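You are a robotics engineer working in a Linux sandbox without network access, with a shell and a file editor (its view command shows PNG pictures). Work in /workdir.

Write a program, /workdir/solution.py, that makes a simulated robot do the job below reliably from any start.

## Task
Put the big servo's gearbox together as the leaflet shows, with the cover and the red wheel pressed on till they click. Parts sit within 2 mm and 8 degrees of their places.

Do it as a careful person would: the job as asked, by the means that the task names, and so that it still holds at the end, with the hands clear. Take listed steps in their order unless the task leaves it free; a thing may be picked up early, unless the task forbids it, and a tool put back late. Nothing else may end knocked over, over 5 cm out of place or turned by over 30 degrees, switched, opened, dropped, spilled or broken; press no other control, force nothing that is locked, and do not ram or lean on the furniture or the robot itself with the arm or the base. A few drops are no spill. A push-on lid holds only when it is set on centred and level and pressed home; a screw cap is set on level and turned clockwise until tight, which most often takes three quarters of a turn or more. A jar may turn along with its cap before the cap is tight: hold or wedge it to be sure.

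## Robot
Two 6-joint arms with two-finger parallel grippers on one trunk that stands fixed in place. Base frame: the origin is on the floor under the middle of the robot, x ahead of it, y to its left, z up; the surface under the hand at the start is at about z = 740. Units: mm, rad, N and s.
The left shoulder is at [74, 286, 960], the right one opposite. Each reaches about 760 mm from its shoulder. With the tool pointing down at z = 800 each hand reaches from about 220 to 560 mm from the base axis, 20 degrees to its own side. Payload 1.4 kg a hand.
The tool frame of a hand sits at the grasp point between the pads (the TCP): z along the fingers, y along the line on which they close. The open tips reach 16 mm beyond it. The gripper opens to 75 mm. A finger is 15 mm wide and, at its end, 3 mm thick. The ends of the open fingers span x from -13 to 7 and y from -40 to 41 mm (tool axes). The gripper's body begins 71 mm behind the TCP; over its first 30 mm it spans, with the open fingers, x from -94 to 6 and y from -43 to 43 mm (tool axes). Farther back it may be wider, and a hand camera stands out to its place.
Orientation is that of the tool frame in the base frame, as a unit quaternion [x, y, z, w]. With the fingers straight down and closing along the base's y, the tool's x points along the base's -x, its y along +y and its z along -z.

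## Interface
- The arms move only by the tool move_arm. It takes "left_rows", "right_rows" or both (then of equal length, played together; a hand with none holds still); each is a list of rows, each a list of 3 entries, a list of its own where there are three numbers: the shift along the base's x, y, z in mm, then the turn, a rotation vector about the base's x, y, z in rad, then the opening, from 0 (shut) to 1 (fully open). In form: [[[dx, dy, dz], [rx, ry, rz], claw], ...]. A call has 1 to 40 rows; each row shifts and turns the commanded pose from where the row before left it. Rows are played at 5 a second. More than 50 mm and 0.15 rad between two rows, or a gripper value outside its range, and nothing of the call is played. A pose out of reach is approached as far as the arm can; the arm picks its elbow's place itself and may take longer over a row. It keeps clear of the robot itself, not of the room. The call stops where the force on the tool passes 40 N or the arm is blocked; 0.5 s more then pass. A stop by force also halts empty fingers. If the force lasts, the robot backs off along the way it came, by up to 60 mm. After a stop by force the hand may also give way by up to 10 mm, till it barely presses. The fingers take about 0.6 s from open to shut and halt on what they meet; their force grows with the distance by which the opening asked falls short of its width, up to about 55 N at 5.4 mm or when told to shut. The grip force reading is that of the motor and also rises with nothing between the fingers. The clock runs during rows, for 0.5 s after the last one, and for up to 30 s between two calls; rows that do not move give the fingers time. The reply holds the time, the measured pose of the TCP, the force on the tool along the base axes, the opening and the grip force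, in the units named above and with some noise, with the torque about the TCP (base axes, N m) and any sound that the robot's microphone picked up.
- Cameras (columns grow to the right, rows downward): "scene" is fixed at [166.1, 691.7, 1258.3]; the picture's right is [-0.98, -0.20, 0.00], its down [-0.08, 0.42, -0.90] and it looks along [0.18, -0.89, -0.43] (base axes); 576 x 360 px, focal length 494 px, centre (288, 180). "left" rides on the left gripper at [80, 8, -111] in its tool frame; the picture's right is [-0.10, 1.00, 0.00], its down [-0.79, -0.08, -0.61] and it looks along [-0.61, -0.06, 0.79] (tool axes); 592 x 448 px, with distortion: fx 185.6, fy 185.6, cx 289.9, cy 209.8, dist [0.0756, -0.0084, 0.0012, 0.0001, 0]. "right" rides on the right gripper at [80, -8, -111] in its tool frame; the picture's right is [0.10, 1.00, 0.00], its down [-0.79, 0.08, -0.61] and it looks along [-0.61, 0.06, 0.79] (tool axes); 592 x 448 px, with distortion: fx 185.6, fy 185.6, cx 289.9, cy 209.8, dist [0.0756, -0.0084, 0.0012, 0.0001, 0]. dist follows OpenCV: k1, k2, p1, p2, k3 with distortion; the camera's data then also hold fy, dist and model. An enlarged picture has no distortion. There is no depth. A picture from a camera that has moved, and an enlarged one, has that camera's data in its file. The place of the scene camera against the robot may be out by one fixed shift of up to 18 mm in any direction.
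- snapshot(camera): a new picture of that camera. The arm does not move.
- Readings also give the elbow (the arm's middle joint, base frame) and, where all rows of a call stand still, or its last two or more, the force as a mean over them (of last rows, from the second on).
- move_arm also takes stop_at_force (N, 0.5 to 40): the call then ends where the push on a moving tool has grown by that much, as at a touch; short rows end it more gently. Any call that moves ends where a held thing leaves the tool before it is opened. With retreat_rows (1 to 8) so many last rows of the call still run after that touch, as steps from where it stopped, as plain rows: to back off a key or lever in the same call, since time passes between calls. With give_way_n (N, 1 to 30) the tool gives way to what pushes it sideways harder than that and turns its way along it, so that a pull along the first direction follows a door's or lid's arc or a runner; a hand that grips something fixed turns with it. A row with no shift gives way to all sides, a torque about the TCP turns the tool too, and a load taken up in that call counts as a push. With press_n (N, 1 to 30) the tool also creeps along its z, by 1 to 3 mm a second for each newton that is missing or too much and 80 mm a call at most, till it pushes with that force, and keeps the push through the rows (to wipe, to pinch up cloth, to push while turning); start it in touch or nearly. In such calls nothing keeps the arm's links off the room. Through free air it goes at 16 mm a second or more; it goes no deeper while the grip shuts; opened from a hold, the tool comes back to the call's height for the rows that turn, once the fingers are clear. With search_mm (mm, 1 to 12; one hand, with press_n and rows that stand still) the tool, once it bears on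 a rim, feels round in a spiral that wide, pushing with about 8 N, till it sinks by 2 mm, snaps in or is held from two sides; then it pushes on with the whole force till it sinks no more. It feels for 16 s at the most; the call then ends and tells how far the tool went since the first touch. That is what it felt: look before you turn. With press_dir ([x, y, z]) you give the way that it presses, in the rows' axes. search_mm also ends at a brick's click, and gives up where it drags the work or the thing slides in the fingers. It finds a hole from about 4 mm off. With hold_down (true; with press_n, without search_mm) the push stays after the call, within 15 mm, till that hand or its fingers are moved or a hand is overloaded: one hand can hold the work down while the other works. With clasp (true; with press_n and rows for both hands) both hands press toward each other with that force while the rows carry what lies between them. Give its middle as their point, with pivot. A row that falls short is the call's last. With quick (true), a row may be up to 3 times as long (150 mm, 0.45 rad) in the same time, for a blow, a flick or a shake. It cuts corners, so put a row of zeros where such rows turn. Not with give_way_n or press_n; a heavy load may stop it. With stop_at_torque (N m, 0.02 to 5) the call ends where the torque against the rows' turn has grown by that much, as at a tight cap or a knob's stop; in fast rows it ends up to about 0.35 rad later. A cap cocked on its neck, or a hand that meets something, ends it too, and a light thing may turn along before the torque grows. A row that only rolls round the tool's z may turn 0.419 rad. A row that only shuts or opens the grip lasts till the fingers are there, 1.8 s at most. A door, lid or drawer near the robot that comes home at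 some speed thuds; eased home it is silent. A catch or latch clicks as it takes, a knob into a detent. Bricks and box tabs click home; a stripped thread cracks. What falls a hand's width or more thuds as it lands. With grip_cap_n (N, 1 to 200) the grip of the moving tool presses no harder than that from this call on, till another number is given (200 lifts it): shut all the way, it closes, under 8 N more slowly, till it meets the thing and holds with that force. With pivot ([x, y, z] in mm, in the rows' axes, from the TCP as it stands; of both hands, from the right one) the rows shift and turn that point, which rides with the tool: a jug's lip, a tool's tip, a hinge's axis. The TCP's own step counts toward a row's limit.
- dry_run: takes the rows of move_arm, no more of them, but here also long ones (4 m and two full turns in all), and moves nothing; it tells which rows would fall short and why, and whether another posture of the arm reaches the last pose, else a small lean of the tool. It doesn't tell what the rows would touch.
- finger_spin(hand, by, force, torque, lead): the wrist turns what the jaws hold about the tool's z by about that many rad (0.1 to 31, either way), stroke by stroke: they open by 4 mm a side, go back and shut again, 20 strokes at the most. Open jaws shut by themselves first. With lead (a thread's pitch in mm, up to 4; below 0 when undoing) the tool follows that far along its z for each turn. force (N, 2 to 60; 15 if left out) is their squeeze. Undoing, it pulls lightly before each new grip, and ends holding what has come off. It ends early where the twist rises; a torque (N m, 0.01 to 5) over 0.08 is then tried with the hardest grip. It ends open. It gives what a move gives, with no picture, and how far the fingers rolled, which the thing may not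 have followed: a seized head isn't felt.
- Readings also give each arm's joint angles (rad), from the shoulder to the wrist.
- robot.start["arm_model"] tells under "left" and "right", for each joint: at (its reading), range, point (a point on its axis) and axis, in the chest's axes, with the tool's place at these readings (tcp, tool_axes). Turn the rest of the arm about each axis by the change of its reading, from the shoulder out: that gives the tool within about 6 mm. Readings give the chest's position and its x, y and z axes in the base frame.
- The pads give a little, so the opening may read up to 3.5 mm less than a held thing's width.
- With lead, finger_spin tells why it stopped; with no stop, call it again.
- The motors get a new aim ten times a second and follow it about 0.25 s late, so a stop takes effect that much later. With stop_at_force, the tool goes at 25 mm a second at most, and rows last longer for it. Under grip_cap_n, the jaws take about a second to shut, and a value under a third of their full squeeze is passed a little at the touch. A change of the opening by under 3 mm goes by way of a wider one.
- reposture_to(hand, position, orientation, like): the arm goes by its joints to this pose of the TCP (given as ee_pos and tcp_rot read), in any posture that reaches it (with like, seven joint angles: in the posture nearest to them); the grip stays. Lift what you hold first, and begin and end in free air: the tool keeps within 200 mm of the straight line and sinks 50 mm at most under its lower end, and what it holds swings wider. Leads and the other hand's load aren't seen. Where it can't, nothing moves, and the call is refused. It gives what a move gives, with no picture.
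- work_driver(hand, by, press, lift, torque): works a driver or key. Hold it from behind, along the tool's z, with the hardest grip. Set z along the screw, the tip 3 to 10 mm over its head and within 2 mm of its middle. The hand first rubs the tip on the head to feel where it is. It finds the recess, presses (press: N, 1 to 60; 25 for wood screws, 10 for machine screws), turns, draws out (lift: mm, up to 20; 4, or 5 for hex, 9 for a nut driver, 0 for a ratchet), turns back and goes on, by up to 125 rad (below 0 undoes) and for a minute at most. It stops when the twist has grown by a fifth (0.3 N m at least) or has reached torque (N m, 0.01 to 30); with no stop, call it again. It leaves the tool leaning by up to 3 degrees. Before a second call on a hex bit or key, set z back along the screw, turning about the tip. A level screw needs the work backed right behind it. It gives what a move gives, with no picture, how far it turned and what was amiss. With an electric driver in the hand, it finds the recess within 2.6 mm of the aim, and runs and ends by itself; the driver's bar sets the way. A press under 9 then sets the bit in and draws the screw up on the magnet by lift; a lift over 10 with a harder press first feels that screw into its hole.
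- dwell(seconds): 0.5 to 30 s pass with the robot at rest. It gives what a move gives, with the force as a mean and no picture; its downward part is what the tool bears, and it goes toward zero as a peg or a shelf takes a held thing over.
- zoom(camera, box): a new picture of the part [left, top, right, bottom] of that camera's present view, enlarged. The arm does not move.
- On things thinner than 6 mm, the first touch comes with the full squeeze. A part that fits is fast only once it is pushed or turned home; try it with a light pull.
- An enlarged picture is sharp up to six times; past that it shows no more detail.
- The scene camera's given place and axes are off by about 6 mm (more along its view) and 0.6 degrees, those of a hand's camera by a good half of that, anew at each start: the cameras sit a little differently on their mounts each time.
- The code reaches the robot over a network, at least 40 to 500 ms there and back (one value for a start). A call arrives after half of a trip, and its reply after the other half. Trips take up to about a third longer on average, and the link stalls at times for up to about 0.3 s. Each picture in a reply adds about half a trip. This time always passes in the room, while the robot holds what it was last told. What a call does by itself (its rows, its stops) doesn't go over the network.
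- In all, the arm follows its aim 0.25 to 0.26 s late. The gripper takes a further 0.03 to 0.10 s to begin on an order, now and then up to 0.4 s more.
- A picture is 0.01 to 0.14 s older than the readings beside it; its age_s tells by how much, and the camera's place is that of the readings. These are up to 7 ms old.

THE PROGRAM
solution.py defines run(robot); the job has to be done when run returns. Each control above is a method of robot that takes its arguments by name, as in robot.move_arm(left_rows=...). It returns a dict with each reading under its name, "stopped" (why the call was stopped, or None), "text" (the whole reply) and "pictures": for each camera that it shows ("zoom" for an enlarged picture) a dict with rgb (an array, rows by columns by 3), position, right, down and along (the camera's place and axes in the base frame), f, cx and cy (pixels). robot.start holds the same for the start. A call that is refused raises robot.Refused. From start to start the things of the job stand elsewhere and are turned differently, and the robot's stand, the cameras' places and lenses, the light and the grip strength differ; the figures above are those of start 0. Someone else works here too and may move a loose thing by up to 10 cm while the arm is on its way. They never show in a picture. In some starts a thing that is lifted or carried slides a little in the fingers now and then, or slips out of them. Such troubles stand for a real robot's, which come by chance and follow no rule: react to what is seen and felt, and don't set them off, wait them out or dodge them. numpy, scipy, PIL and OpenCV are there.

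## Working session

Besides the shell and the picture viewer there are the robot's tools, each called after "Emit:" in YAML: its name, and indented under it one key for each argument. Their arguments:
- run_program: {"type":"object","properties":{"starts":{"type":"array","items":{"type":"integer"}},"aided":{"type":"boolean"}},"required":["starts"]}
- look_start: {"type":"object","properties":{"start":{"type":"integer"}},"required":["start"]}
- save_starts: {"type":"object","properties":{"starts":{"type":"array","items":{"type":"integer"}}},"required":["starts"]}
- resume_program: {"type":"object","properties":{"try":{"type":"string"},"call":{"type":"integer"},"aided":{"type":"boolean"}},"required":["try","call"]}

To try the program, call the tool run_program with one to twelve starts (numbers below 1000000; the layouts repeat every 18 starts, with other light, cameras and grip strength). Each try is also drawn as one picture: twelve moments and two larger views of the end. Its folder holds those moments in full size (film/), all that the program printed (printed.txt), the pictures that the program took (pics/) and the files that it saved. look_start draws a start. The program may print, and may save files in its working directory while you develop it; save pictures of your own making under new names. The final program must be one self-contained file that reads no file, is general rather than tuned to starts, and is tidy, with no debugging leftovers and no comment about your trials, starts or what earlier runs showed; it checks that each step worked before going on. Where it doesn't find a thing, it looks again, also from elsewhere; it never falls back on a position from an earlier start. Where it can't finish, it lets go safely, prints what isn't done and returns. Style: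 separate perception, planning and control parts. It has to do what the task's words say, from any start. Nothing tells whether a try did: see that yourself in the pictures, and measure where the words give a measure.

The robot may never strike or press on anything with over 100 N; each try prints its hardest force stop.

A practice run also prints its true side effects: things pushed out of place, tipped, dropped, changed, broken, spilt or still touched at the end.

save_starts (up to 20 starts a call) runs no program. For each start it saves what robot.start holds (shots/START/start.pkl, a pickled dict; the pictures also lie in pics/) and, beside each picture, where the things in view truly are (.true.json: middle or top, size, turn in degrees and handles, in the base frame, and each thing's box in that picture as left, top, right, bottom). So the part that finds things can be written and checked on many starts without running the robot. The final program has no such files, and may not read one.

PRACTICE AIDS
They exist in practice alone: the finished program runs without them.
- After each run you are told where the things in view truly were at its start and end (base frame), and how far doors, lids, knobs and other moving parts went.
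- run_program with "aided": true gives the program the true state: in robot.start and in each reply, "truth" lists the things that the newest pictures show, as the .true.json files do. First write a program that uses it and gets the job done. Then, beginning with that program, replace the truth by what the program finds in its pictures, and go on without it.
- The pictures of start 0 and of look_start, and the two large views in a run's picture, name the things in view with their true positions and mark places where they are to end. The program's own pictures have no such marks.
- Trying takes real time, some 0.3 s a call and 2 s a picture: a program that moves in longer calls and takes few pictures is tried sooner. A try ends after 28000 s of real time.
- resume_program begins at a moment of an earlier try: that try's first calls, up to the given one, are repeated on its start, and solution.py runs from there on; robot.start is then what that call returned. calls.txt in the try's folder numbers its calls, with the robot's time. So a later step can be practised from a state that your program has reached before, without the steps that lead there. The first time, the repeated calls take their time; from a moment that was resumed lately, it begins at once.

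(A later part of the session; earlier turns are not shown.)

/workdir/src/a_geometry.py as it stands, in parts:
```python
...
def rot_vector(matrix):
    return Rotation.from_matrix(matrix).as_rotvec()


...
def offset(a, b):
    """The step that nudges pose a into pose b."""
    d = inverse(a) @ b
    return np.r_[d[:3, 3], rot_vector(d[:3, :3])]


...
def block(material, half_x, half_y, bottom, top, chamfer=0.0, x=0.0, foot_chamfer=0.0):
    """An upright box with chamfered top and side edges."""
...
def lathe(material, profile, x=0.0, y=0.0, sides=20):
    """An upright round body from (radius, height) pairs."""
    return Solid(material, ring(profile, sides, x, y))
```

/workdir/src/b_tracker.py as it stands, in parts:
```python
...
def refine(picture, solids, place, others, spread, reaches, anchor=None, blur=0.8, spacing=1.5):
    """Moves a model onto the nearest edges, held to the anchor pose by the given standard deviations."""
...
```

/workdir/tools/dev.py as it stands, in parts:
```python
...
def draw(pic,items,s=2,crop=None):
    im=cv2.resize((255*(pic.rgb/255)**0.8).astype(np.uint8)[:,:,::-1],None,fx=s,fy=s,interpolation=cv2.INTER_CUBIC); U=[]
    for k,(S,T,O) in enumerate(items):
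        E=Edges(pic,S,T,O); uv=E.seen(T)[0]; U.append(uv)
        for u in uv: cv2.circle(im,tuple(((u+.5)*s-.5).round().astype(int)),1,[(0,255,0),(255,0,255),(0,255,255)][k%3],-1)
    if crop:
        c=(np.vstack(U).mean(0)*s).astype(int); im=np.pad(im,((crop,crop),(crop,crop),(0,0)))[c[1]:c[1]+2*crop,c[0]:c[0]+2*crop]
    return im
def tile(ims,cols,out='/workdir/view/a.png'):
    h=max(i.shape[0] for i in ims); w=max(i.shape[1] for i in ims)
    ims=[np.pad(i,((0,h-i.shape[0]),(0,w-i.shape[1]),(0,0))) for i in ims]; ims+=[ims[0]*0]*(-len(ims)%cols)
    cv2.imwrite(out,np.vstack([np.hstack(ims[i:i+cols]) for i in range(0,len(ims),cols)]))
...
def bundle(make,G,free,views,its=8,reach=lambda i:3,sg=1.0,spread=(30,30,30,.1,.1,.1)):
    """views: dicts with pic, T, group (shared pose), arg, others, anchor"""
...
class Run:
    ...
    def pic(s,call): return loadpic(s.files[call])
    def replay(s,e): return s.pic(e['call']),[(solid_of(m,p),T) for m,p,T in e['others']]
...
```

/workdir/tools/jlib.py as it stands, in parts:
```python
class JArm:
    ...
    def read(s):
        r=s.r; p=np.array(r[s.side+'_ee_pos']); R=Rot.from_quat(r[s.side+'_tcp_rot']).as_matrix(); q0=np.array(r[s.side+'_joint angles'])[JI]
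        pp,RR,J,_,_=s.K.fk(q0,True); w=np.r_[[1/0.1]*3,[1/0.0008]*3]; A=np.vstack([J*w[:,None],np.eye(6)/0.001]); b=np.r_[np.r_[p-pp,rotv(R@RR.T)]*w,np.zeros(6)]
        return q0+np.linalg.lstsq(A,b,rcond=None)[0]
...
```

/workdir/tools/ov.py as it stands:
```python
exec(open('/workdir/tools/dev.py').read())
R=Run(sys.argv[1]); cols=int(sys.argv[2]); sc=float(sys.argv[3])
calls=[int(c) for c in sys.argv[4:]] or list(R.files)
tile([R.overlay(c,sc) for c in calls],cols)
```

```bash
cd /workdir; cat runs/021_start0/printed.txt | head -40
```

```text
[[ -6.   -28.38 -24.55 -14.28 -13.   -18.35]
 [  7.18  24.8   13.48  19.84  13.    18.19]]
high #179 rel [ 0.14  0.1  96.98] rot [-0.38  0.15 -0.25] u [-10.33  22.07  -9.12   1.25  -6.14 -13.96] F -0.8 held [  0.13  -0.04 -22.13   0.95  -0.02]
mid #181 rel [-0.16 -0.22 76.2 ] rot [-0.1  -0.11 -0.38] u [ -4.36  23.58  17.6  -15.81  -3.81  -0.12] F 1.0 held [  0.18  -0.07 -22.16   1.02   0.01]
low #183 rel [-0.71  0.27 65.52] rot [0.06 0.02 0.6 ] u [ -2.34  17.02  24.78 -19.12  -3.11   6.86] F 0.5 held [  0.3   -0.07 -22.33   0.7    0.11]
      off [ 0.    2.69  0.   -0.21  0.33 -0.36]
land #185 rel [ 0.77  1.65 58.93] rot [ 0.55 -0.43  0.68] u [-3.96 26.35 -6.08  2.29 -0.84 -4.06] F 0.4 held [  0.4   -0.06 -22.43   0.58   0.03]
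      off [ 0.   -0.14  0.   -1.3   0.37 -0.41]
sink #187 rel [ 2.08  2.32 54.11] rot [ 0.48 -1.65  0.67] u [ -3.94  21.27  -3.37 -18.05  -0.24  -4.35] F 1.5 held [ -0.11   0.19 -21.89   0.86  -0.41]
      off [ 0.   -0.43  0.   -2.64  0.05 -0.4 ]
sink #189 rel [ 1.75  2.05 54.33] rot [ 0.68 -1.97  0.42] u [ -3.9   34.24  -1.73 -19.9   -0.25  -4.32] F 2.4 held [ -0.33   0.11 -21.63   1.18  -0.04]
      off [ 0.   -0.36  0.   -2.36  0.2  -0.25]
sink #191 rel [ 1.69  1.99 54.37] rot [ 0.82 -2.04  0.37] u [ -3.17  34.49   0.35 -22.36  -0.05  -4.26] F 3.3 held [ -0.41   0.08 -21.55   1.18   0.18]
checkpoint 191
press 3 #193 F [-2.07  2.35  4.51] dq [-0.08  0.92 -1.22  1.26 -0.71 -0.13] rel [ 1.72  1.87 54.27  0.85 -2.14  0.38] held [ -0.6    0.1  -21.33   1.37   0.18] 37.2
press 6 #195 F [-2.86  3.15  6.82] dq [-0.2   4.72 -5.77  4.71 -1.66 -0.3 ] rel [ 1.79  1.79 54.54  1.09 -2.33  0.24] held [ -0.79   0.06 -21.12   1.53   0.43] 37.2
press 10 #197 F [ 0.15  0.31 11.45] dq [ 0.88  7.26 -8.51  4.26 -2.85  0.12] rel [ 1.86  1.71 54.59  1.07 -2.27  0.24] held [ -0.91   0.1  -20.96   1.74   0.39] 37.2
press 14 #199 F [-1.74  2.09 14.62] dq [ 1.44  9.   -8.27  3.33 -2.88 -0.09] rel [ 2.    1.67 54.82  1.12 -2.31  0.12] held [ -1.09   0.1  -20.78   1.95   0.53] 37.2
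press 18 #201 F [-0.36  0.57 20.4 ] dq [  0.54  14.02 -15.53   7.78  -3.12   0.47] rel [ 2.04  1.59 55.17  1.25 -2.66 -0.09] held [ -1.3    0.08 -20.52   2.08   0.7 ] 37.2
press 22 #203 F [ 0.35 -0.16 24.09] dq [  0.83  14.59 -13.96   5.91  -3.83   0.27] rel [ 2.24  1.46 55.29  1.47 -2.7  -0.26] held [ -1.62   0.07 -20.17   2.4    0.97] 37.2
press 26 #205 F [-0.77  0.83 26.57] dq [  0.18  16.67 -11.98   6.95  -4.07   0.16] rel [ 2.28  1.37 55.49  1.57 -2.67 -0.3 ] held [ -1.81   0.08 -19.98   2.29   1.22] 37.2
press 0 #207 F [ 0.68 -1.32  6.98] dq [ -0.69   6.53 -12.89   8.32   0.4   -0.13] rel [ 2.12  1.59 55.45  1.35 -2.62 -0.18] held [ -1.31   0.03 -20.53   2.07   0.85] 37.2
open #208 t 368 [378.38 -34.19 815.12] e [ -1.51   6.97 -12.79  11.09   1.01  -0.71] F [ 0.18 -0.54  0.05] w 54.0 0.0
   fit#209 cover share 0.60 n 248 moved [ 0.39 -1.81 -1.43  0.07  0.85 -1.94] 0.8s
seated [ 1.02  1.18 52.86  1.66 -1.71 -1.8 ]
   fit#211 cover share 0.60 n 205 moved [ 1.63 -0.45 -0.54  0.21  0.12  0.43] 0.7s
seated [ 0.66  1.35 53.09  1.76 -1.34 -1.26]
checkpoint 211
```

```bash
cd /workdir && python3 tools/ov.py 021 3 1.0 183 185 189 205 209 211
```

```text
(no output)
```

View /workdir/view/a.png

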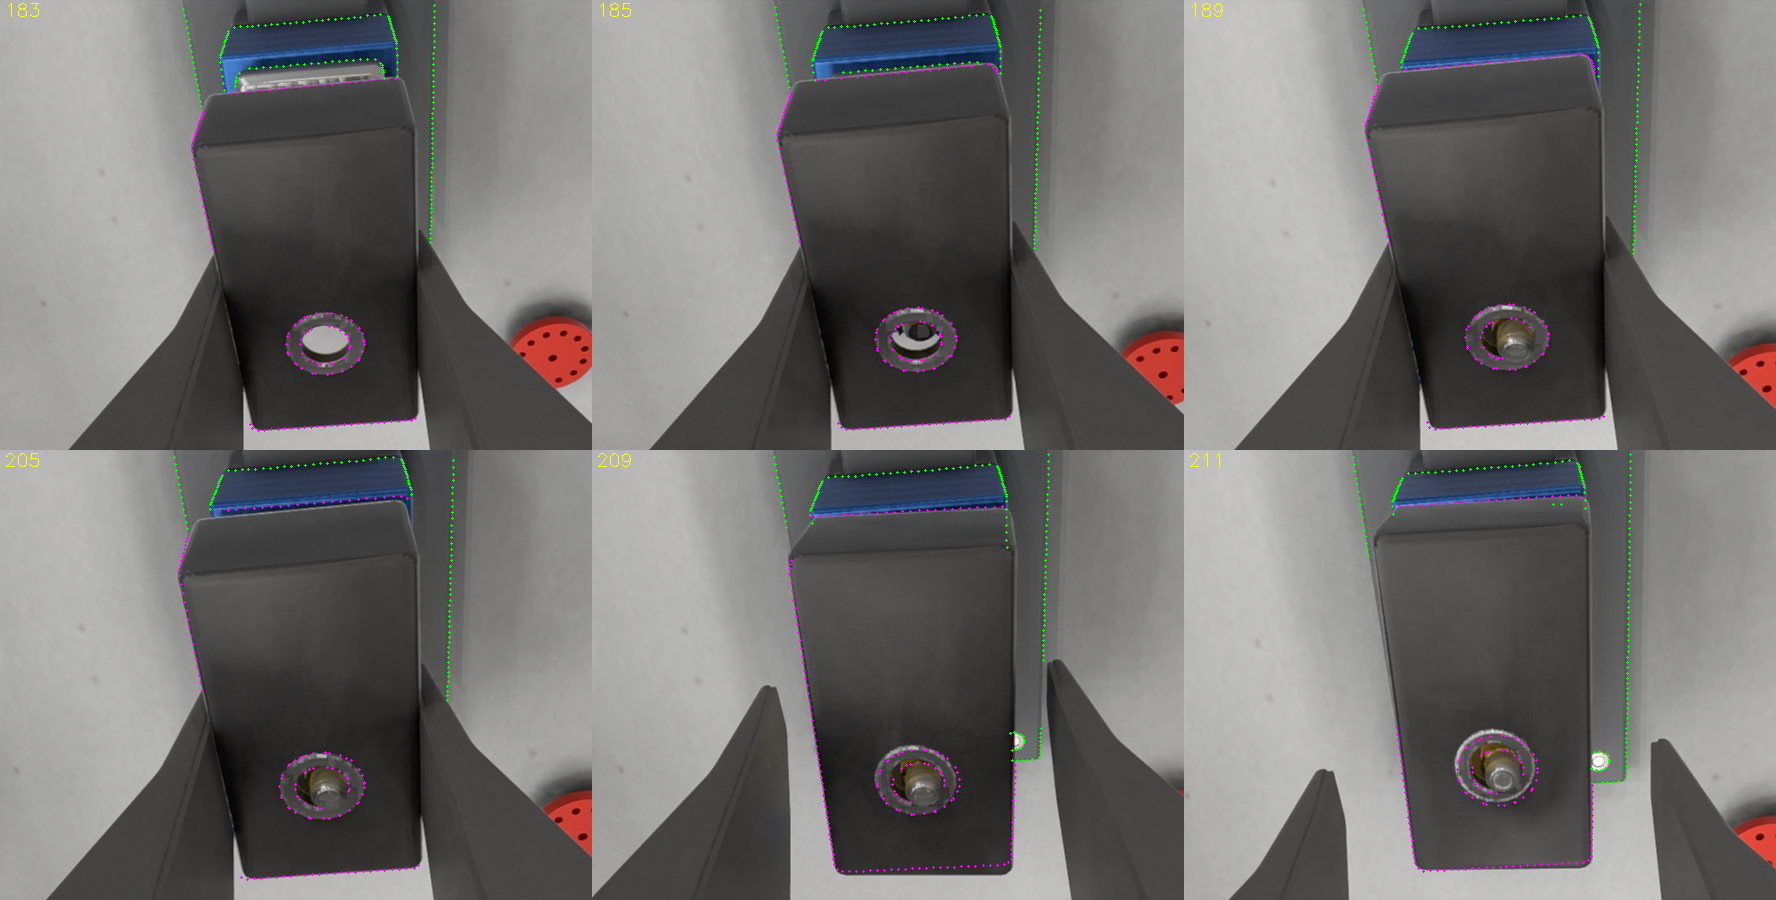

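View /workdir/runs/021_start0/film.png

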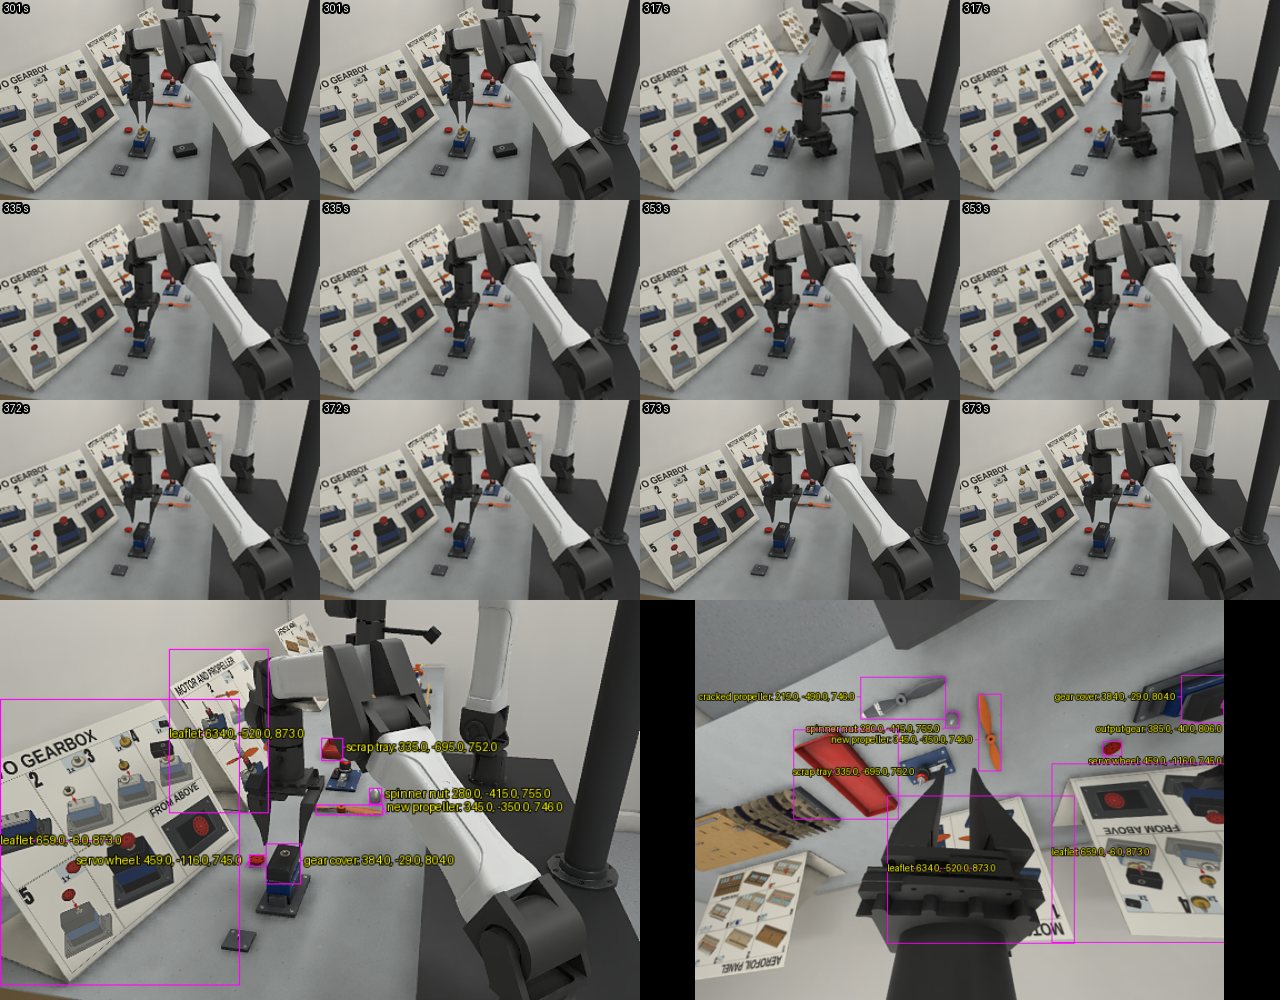

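```bash
cd /workdir && python3 - <<'EOF'
exec(open('/workdir/tools/dev.py').read())
R=Run('021'); ims=[]
for c in (179,183,189,211):
    p=R.pic(c); im=cv2.resize((255*(p.rgb/255)**0.6).astype(np.uint8)[:,:,::-1],None,fx=2,fy=2,interpolation=cv2.INTER_CUBIC); ims.append(im[:,280:980])
tile(ims,2)
EOF
```

```text
(no output)
```

View /workdir/view/a.png

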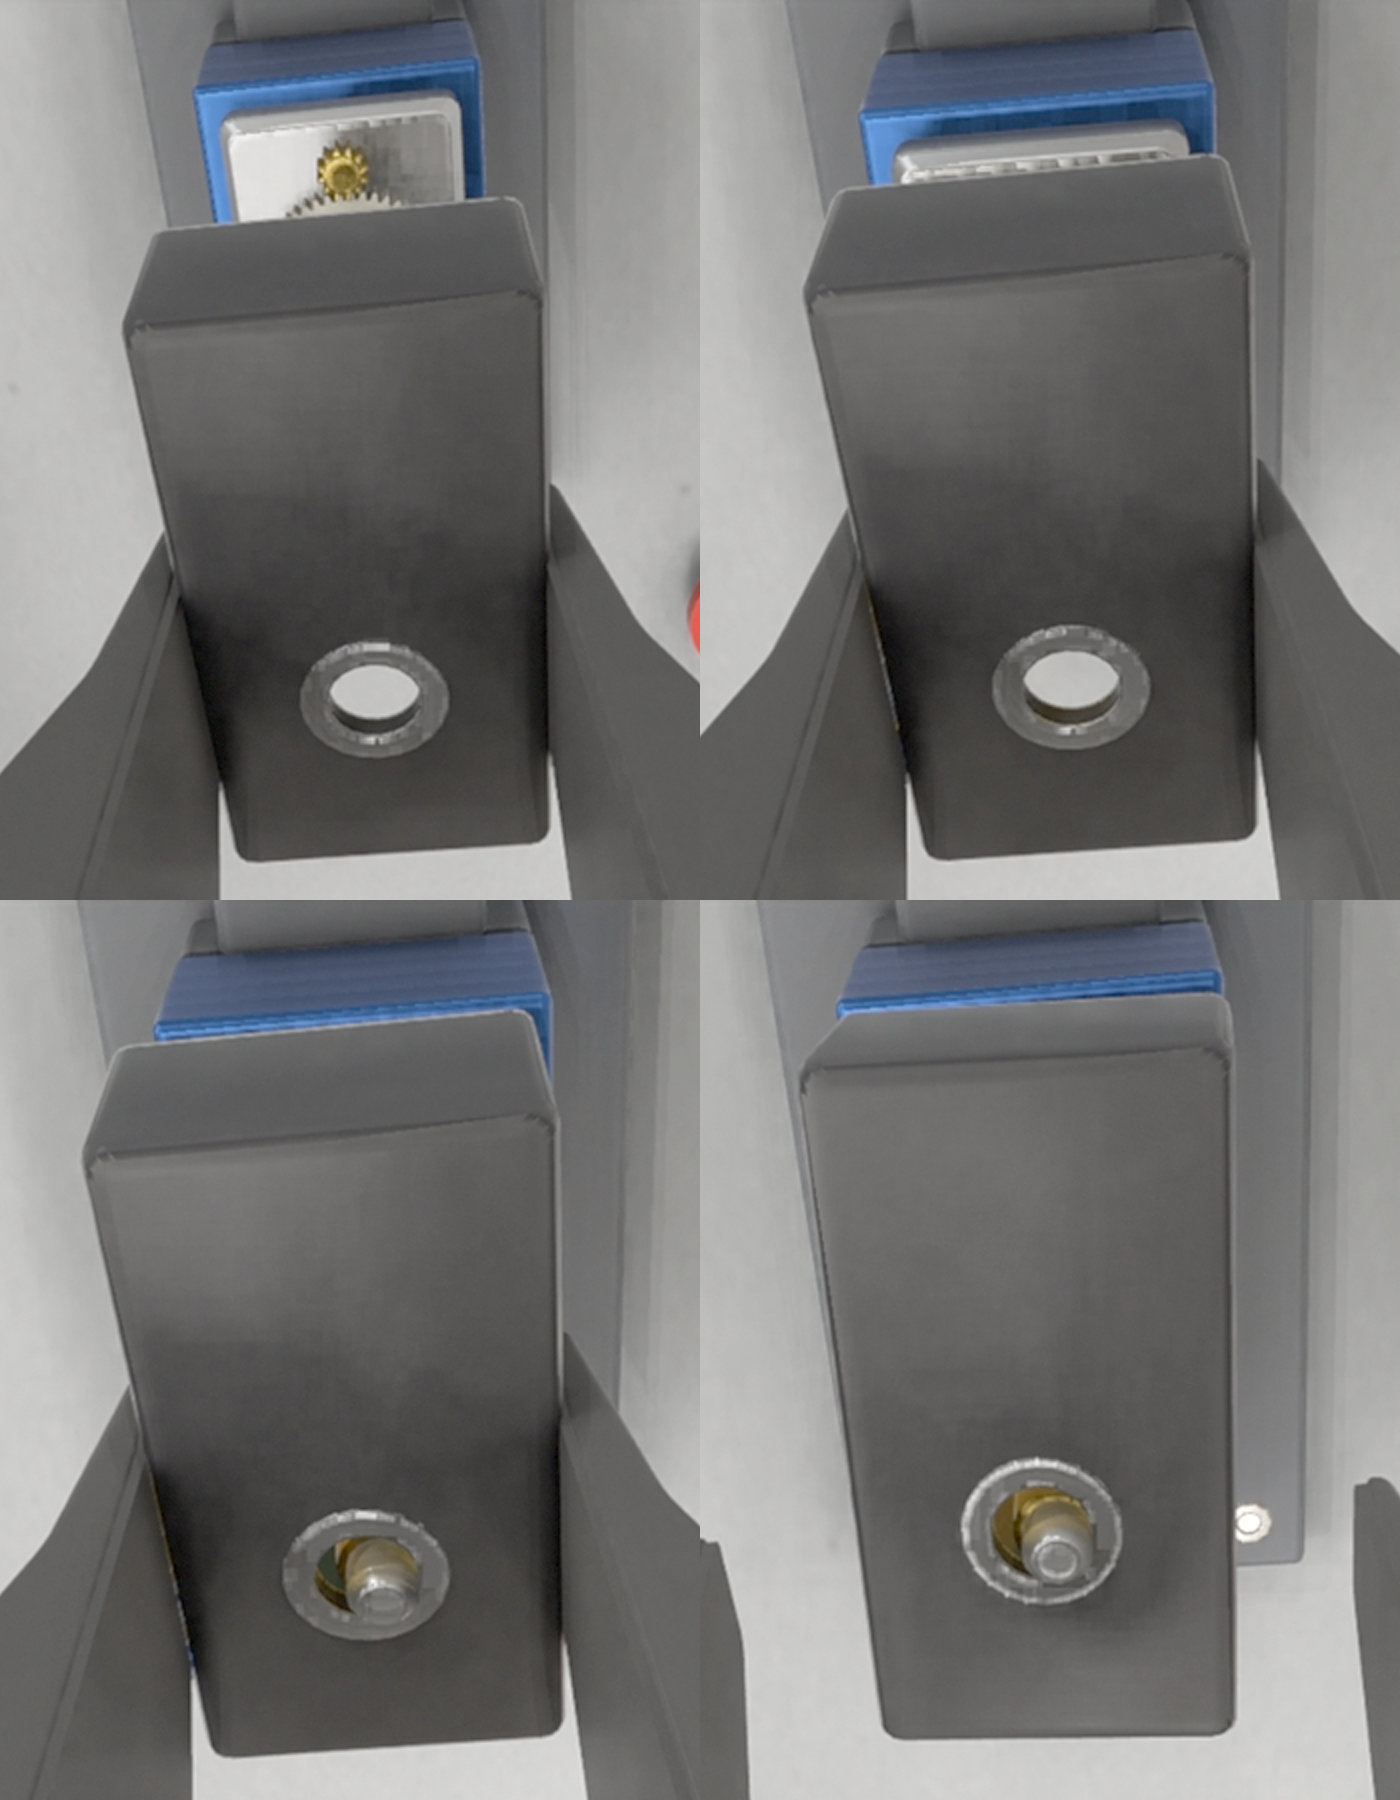

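```bash
cd /workdir && cat > tools/ba_cover.py <<'EOF'
exec(open('/workdir/tools/dev.py').read())
def cover(g,ph):
    return [block('cover',g['x'],g['y'],0,g['H'],g['c'],foot_chamfer=g['fc']),lathe('ring',[(g['ro'],g['H']-.1),(g['ro'],g['H']+g['t'])],g['e'],sides=32)]
G=dict(x=35,y=18.9,H=22.15,c=1.16,fc=.3,ro=7.9,e=-10.1,t=.45)
views=[]
for r,calls in (('020',(170,172,174,177)),('021',(179,181,183,185,189,205,209,211))):
  R=Run(r)
  for e in R.M:
    if e['model']!='cover' or e['call'] not in calls: continue
    pic,others=R.replay(e); f=refine(pic,cover(G,0),e['place'],others,(3,3,3,.03,.03,.05),[12,8,5,3,2]); print(e['call'],e['share'],f.share,f.count,offset(e['place'],f.place)*[1,1,1,57,57,57],np.sqrt(np.diag(np.linalg.inv(f.weight)))*[1,1,1,57,57,57])
    views.append(dict(pic=pic,T=f.place,group=e['call'],others=others,spread=(30,30,30,.03,.03,.3),spacing=1.))
G=bundle(cover,G,[k for k in G if k not in('x',)],views,its=10,reach=lambda i:4 if i<5 else 3)
for v in views: print(v['group'],v['T'][:3,3],np.degrees(rot_vector(v['T'][:3,:3]@views[3]['T'][:3,:3].T)))
tile([draw(v['pic'],[(cover(G,0),v['T'],v['others'])],1.3,290) for v in views[::2]],3)
EOF
python3 tools/ba_cover.py
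```

```text
170 0.9704142011834319 0.8627450980392157 204 [-0.09  0.03 -0.11  0.08  0.06  0.  ] [0.14 0.15 0.22 0.43 0.35 0.11]
172 0.7941176470588235 0.8 205 [ 0.04 -0.03  0.02 -0.05  0.12  0.04] [0.1  0.1  0.15 0.3  0.29 0.09]
174 0.8609467455621301 0.8155339805825242 206 [ 0.08  0.04  0.06  0.04  0.12 -0.12] [0.1  0.1  0.14 0.3  0.26 0.1 ]
177 0.8734693877551021 0.9788732394366197 142 [ 0.11 -0.04  0.1  -0.06  0.    0.03] [0.1  0.13 0.13 0.31 0.24 0.16]
179 0.8214285714285714 0.981651376146789 109 [ 0.24 -0.08  0.26 -0.09 -0.14 -0.07] [0.18 0.16 0.23 0.41 0.32 0.2 ]
181 0.8102564102564103 0.9636363636363636 110 [ 0.26 -0.08  0.29 -0.06 -0.18 -0.05] [0.22 0.16 0.26 0.43 0.33 0.21]
183 0.8102564102564103 0.963302752293578 109 [ 0.26 -0.09  0.3  -0.03 -0.22 -0.03] [0.17 0.17 0.21 0.45 0.31 0.2 ]
185 0.8442211055276382 0.9285714285714286 112 [ 0.26 -0.08  0.3  -0.06 -0.23 -0.08] [0.16 0.15 0.2  0.39 0.31 0.19]
189 0.9076923076923077 0.9391304347826087 115 [ 0.25  0.05  0.27  0.22 -0.17 -0.16] [0.15 0.16 0.19 0.43 0.28 0.18]
205 0.8085106382978723 0.8240740740740741 108 [ 0.2   0.11  0.21  0.28 -0.09 -0.23] [0.16 0.18 0.21 0.46 0.32 0.24]
209 0.5967741935483871 0.5986842105263158 152 [-0.21 -0.01 -0.09 -0.08  1.04  0.17] [0.3  0.35 0.3  1.16 0.85 0.15]
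211 0.6 0.6050420168067226 119 [-0.2   0.18 -0.55  0.43  0.86  0.04] [0.34 0.39 0.53 1.37 1.24 0.33]
{'x': 35, 'y': 18.6, 'H': 21.72, 'c': 1.41, 'fc': 0.86, 'ro': 7.95, 'e': -10.21, 't': 0.17}
[[0.11 0.17 0.21 0.18 0.1  0.13 0.12 0.11 0.2  0.37 0.29 0.74]
 [0.99 0.99 0.98 0.99 0.99 0.96 0.96 0.95 0.98 0.79 0.68 0.63]]
170 [  3.96 -52.48 195.58] [-0.18 -0.35  0.49]
172 [ -0.67 -26.18 166.18] [-0.25  0.5  -0.47]
174 [  1.17 -18.08 155.55] [-0.23  0.15 -0.09]
177 [  0.57 -17.74 155.15] [0. 0. 0.]
179 [  0.54 -17.84 155.57] [-0.25  0.58 -0.16]
181 [  0.52 -17.82 155.67] [-0.24  0.57 -0.2 ]
183 [  0.53 -17.83 155.81] [-0.39  0.57 -0.25]
185 [  0.54 -17.82 155.86] [-0.37  0.62 -0.23]
189 [  0.65 -17.92 154.67] [ 0.16  0.46 -0.03]
205 [  0.23 -18.04 152.4 ] [ 0.82 -1.16  0.08]
209 [  0.72 -17.75 156.08] [-3.85 -1.39  1.04]
211 [  0.66 -39.34 185.  ] [-4.2  -0.47  1.21]
```

View /workdir/view/a.png

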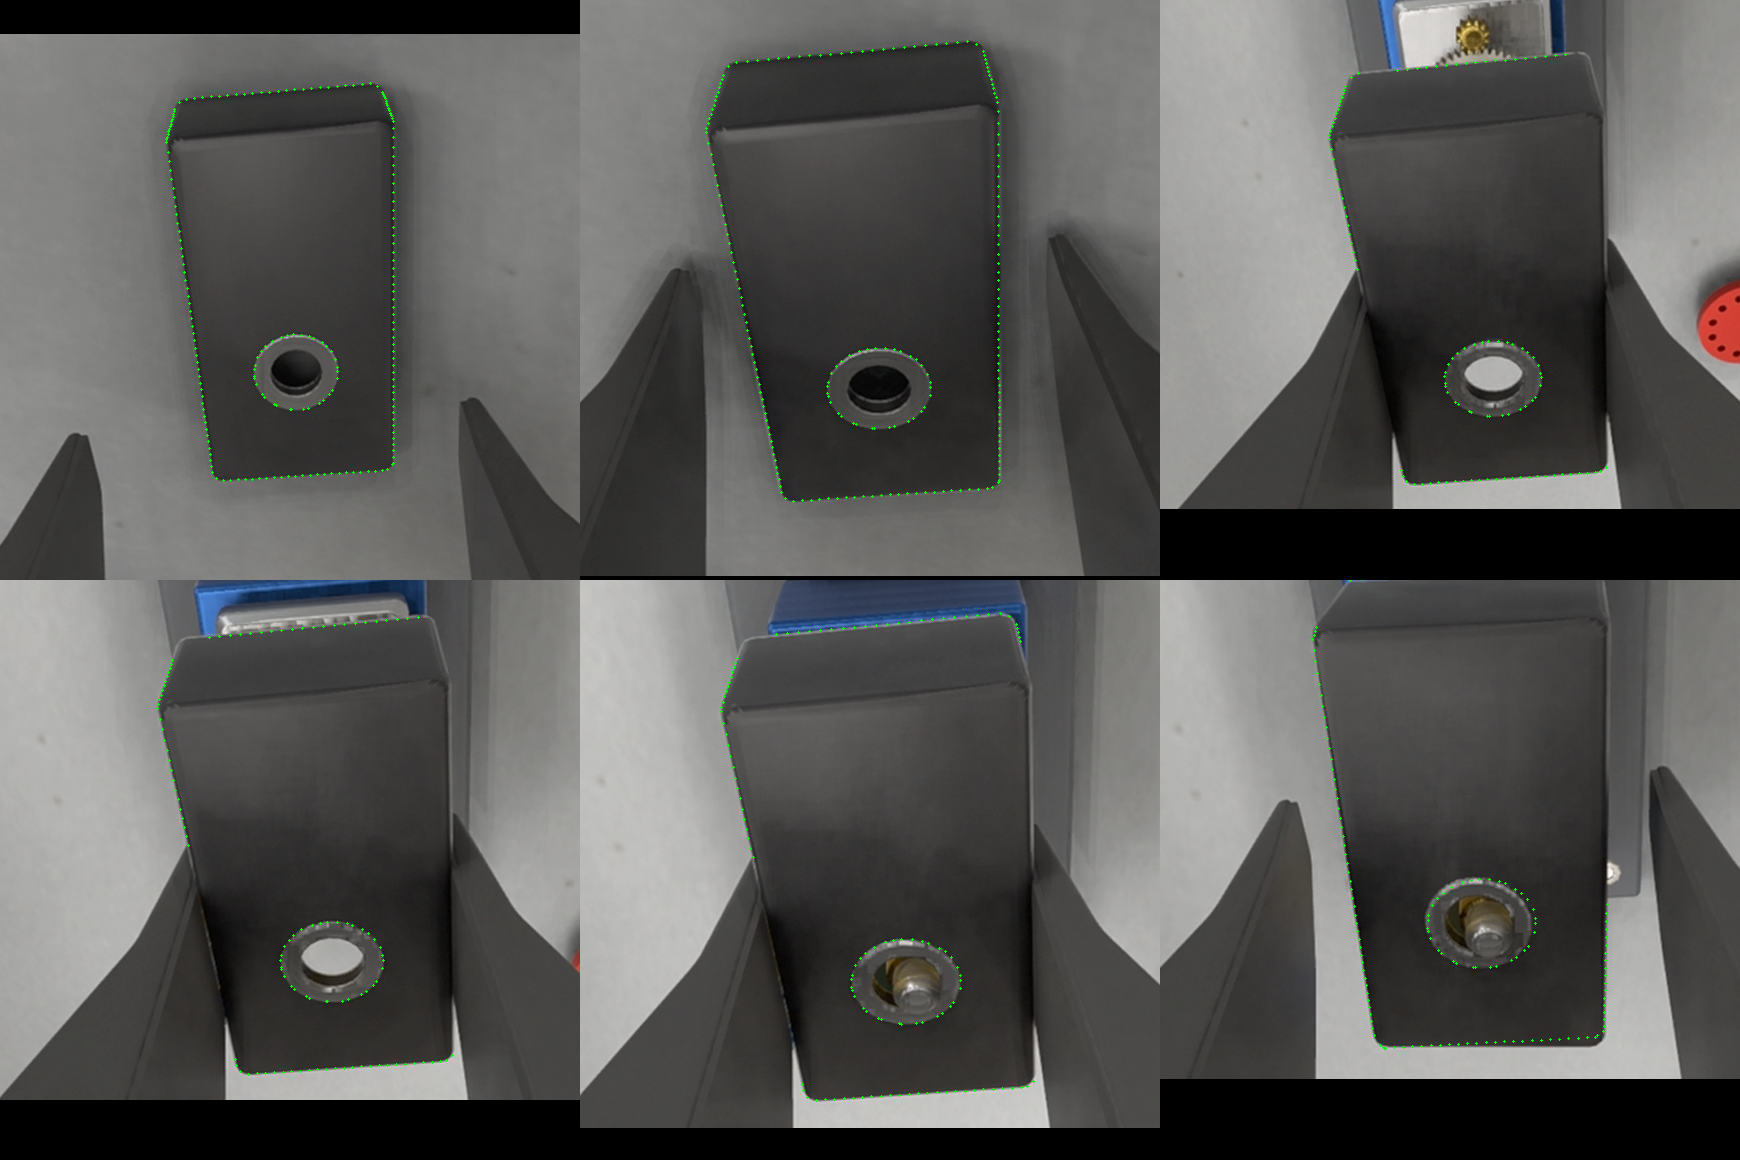

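```bash
cd /workdir && ls && wc -l src/*.py exp/*.py tools/*.py && cat tools/build.sh && cat src/a_geometry.py
```

```text
exp
pics
runs
shots
solution.py
src
start0
tools
view
  149 src/a_geometry.py
  207 src/b_tracker.py
   79 src/c_models.py
  133 src/d_kinematics.py
   81 src/e_eyes.py
  182 src/f_arm.py
   43 exp/base.py
   18 exp/e1.py
   43 exp/e2.py
   27 exp/e3.py
   30 exp/e4.py
   14 exp/e5.py
   10 exp/e6.py
   17 exp/e7.py
   62 exp/job0.py
   10 tools/an1.py
   12 tools/an2.py
   11 tools/ba_brass.py
   14 tools/ba_cover.py
   27 tools/ba_finger.py
   36 tools/ba_parts.py
   54 tools/ba_servo.py
   22 tools/cal5.py
   16 tools/cog.py
   54 tools/debug.py
   66 tools/dev.py
   32 tools/fitkin.py
   10 tools/grid.py
   19 tools/jlib.py
   28 tools/kin.py
   40 tools/lab_parts.py
   57 tools/lib0.py
   15 tools/mont.py
    4 tools/ov.py
   13 tools/reach.py
   13 tools/reach2.py
    7 tools/show.py
   10 tools/stiff.py
   67 tools/trk.py
    8 tools/truths.py
 1740 total
#!/bin/bash
# build.sh exp1.py [exp2.py ...] [state.pkl] -> development build;  build.sh final -> final build
cd /workdir
if [ "$1" = final ]; then cat src/[a-y]_*.py > solution.py; else
cat src/[a-y]_*.py tools/debug.py > solution.py
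for f in "$@"; do case $f in *.py) cat $f >> solution.py;; *.pkl) python3 -c "import zlib,base64;print('_STATE=',base64.b64encode(zlib.compress(open('$f','rb').read())))" >> solution.py;; esac; done
fi
python3 -c "import ast;ast.parse(open('solution.py').read())" && wc -l solution.py
import cv2
import numpy as np
from scipy.spatial import ConvexHull
from scipy.spatial.transform import Rotation


# ======================================================================================
# Geometry: poses are 4 x 4 matrices, lengths are mm, angles are rad
# ======================================================================================

def rot_matrix(vector):
    return cv2.Rodrigues(np.asarray(vector, float).reshape(3, 1))[0]


def rot_vector(matrix):
    return Rotation.from_matrix(matrix).as_rotvec()


def pose(position=(0, 0, 0), rotation=None):
    result = np.eye(4)
    result[:3, 3] = position
    if rotation is not None:
        result[:3, :3] = rotation
    return result


def upright(position, yaw=0.0):
    return pose(position, rot_matrix([0, 0, yaw]))


def inverse(t):
    return pose(-t[:3, :3].T @ t[:3, 3], t[:3, :3].T)


def apply(t, points):
    return np.asarray(points, float) @ t[:3, :3].T + t[:3, 3]


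def nudged(t, step):
    """The pose shifted by step[:3] and turned by step[3:], both in its own axes."""
    return t @ pose(step[:3], rot_matrix(step[3:]))


def offset(a, b):
    """The step that nudges pose a into pose b."""
    d = inverse(a) @ b
    return np.r_[d[:3, 3], rot_vector(d[:3, :3])]


def yaw_of(t):
    return np.arctan2(t[1, 0], t[0, 0])


def tilt_of(t):
    return np.arccos(np.clip(t[2, 2], -1, 1))


def wrap(angle, period=2 * np.pi):
    return (angle + period / 2) % period - period / 2


def unit(v):
    return v / np.maximum(np.linalg.norm(v, axis=-1, keepdims=True), 1e-9)


class Solid:
    """A convex body of one material, with the planes and edges of its hull."""

    def __init__(self, material, points):
        self.material = material
        self.points = np.asarray(points, float)
        hull = ConvexHull(self.points)
        self.planes = np.unique(hull.equations.round(6), axis=0)
        ends, faces = [], []
        for i, (triangle, neighbours) in enumerate(zip(hull.simplices, hull.neighbors)):
            for k, j in enumerate(neighbours):
                if j > i and hull.equations[i, :3] @ hull.equations[j, :3] < 0.99999:
                    ends.append(np.delete(triangle, k))
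                    faces.append(hull.equations[[i, j]])
        self.ends = np.array(ends)
        self.faces = np.array(faces)

    def outline(self, eye, spacing):
        """Points on the silhouette seen from eye, and the outward direction at each."""
        facing = self.faces[:, :, :3] @ eye + self.faces[:, :, 3] > 0
        rim = facing[:, 0] != facing[:, 1]
        a, b = self.points[self.ends[rim, 0]], self.points[self.ends[rim, 1]]
        outward = unit(np.cross(b - a, a - eye))
        outward *= np.sign(np.sum(outward * self.faces[rim, :, :3].sum(1), 1))[:, None]
        length = np.linalg.norm(b - a, axis=1)
        end = np.cumsum(length)
        along = np.arange(spacing / 2, end[-1] if len(end) else 0, spacing)
        k = np.searchsorted(end, along)
        share = (end[k] - along) / length[k]
        return b[k] + (a[k] - b[k]) * share[:, None], outward[k]

    def hit(self, eye, rays):
        """How far along each ray from eye the body is entered (inf where it is missed)."""
        rate = rays @ self.planes[:, :3].T
        gap = self.planes[:, :3] @ eye + self.planes[:, 3]
        reach = -gap / np.where(np.abs(rate) < 1e-12, 1e-12, rate)
        enter = np.where(rate < 0, reach, 0).max(1)
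        leave = np.where(rate >= 0, reach, np.inf).min(1)
        return np.where(enter < leave, enter, np.inf)


class Cog(Solid):
    """A toothed disc. Its outline is the edge of its top face, tooth by tooth.

    With plain sides, which look like the top, it is the lower edge on the near side instead.
    """

    def __init__(self, material, teeth, root, tip, bottom, top, foot=0.62, crown=0.34, plain_sides=False):
        super().__init__(material, ring([(tip - 0.2, bottom), (tip - 0.2, top)], 24))
        angle = (np.arange(teeth)[:, None] + np.array([-foot, -crown, crown, foot]) / 2).ravel() * 2 * np.pi / teeth
        radius = np.tile([root, tip, tip, root], teeth)
        self.rim = np.c_[radius * np.cos(angle), radius * np.sin(angle), np.full(len(angle), top)]
        self.drop = top - bottom if plain_sides else 0.0

    def outline(self, eye, spacing):
        following = np.roll(self.rim, -1, 0)
        points, outward = (self.rim + following) / 2, unit(np.cross(following - self.rim, [0, 0, 1]))
        if not self.drop:
            return points, outward
        nearness = np.sum(unit(points[:, :2]) * unit((eye - points)[:, :2]), 1)
        points[nearness > 0, 2] -= self.drop
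        keep = (np.abs(nearness) > 0.6) | (np.arange(len(points)) % 4 == 1)
        return points[keep], outward[keep]


def ring(profile, sides, x=0.0, y=0.0):
    angle = np.arange(sides) * 2 * np.pi / sides
    grow = 2 / (1 + np.cos(np.pi / sides))
    return [(x + grow * r * np.cos(a), y + grow * r * np.sin(a), z) for r, z in profile for a in angle]


def block(material, half_x, half_y, bottom, top, chamfer=0.0, x=0.0, foot_chamfer=0.0):
    """An upright box with chamfered top and side edges."""
    c, f = chamfer, foot_chamfer
    corner = [(half_x - c, half_y - c, top), (half_x, half_y - c, top - c), (half_x - c, half_y, top - c),
              (half_x, half_y - c, bottom + f), (half_x - c, half_y, bottom + f)]
    if f:
        corner.append((half_x - c, half_y - c, bottom))
    return Solid(material, [(x + sx * a, sy * b, z) for a, b, z in corner for sx in (1, -1) for sy in (1, -1)])


def lathe(material, profile, x=0.0, y=0.0, sides=20):
    """An upright round body from (radius, height) pairs."""
    return Solid(material, ring(profile, sides, x, y))
```

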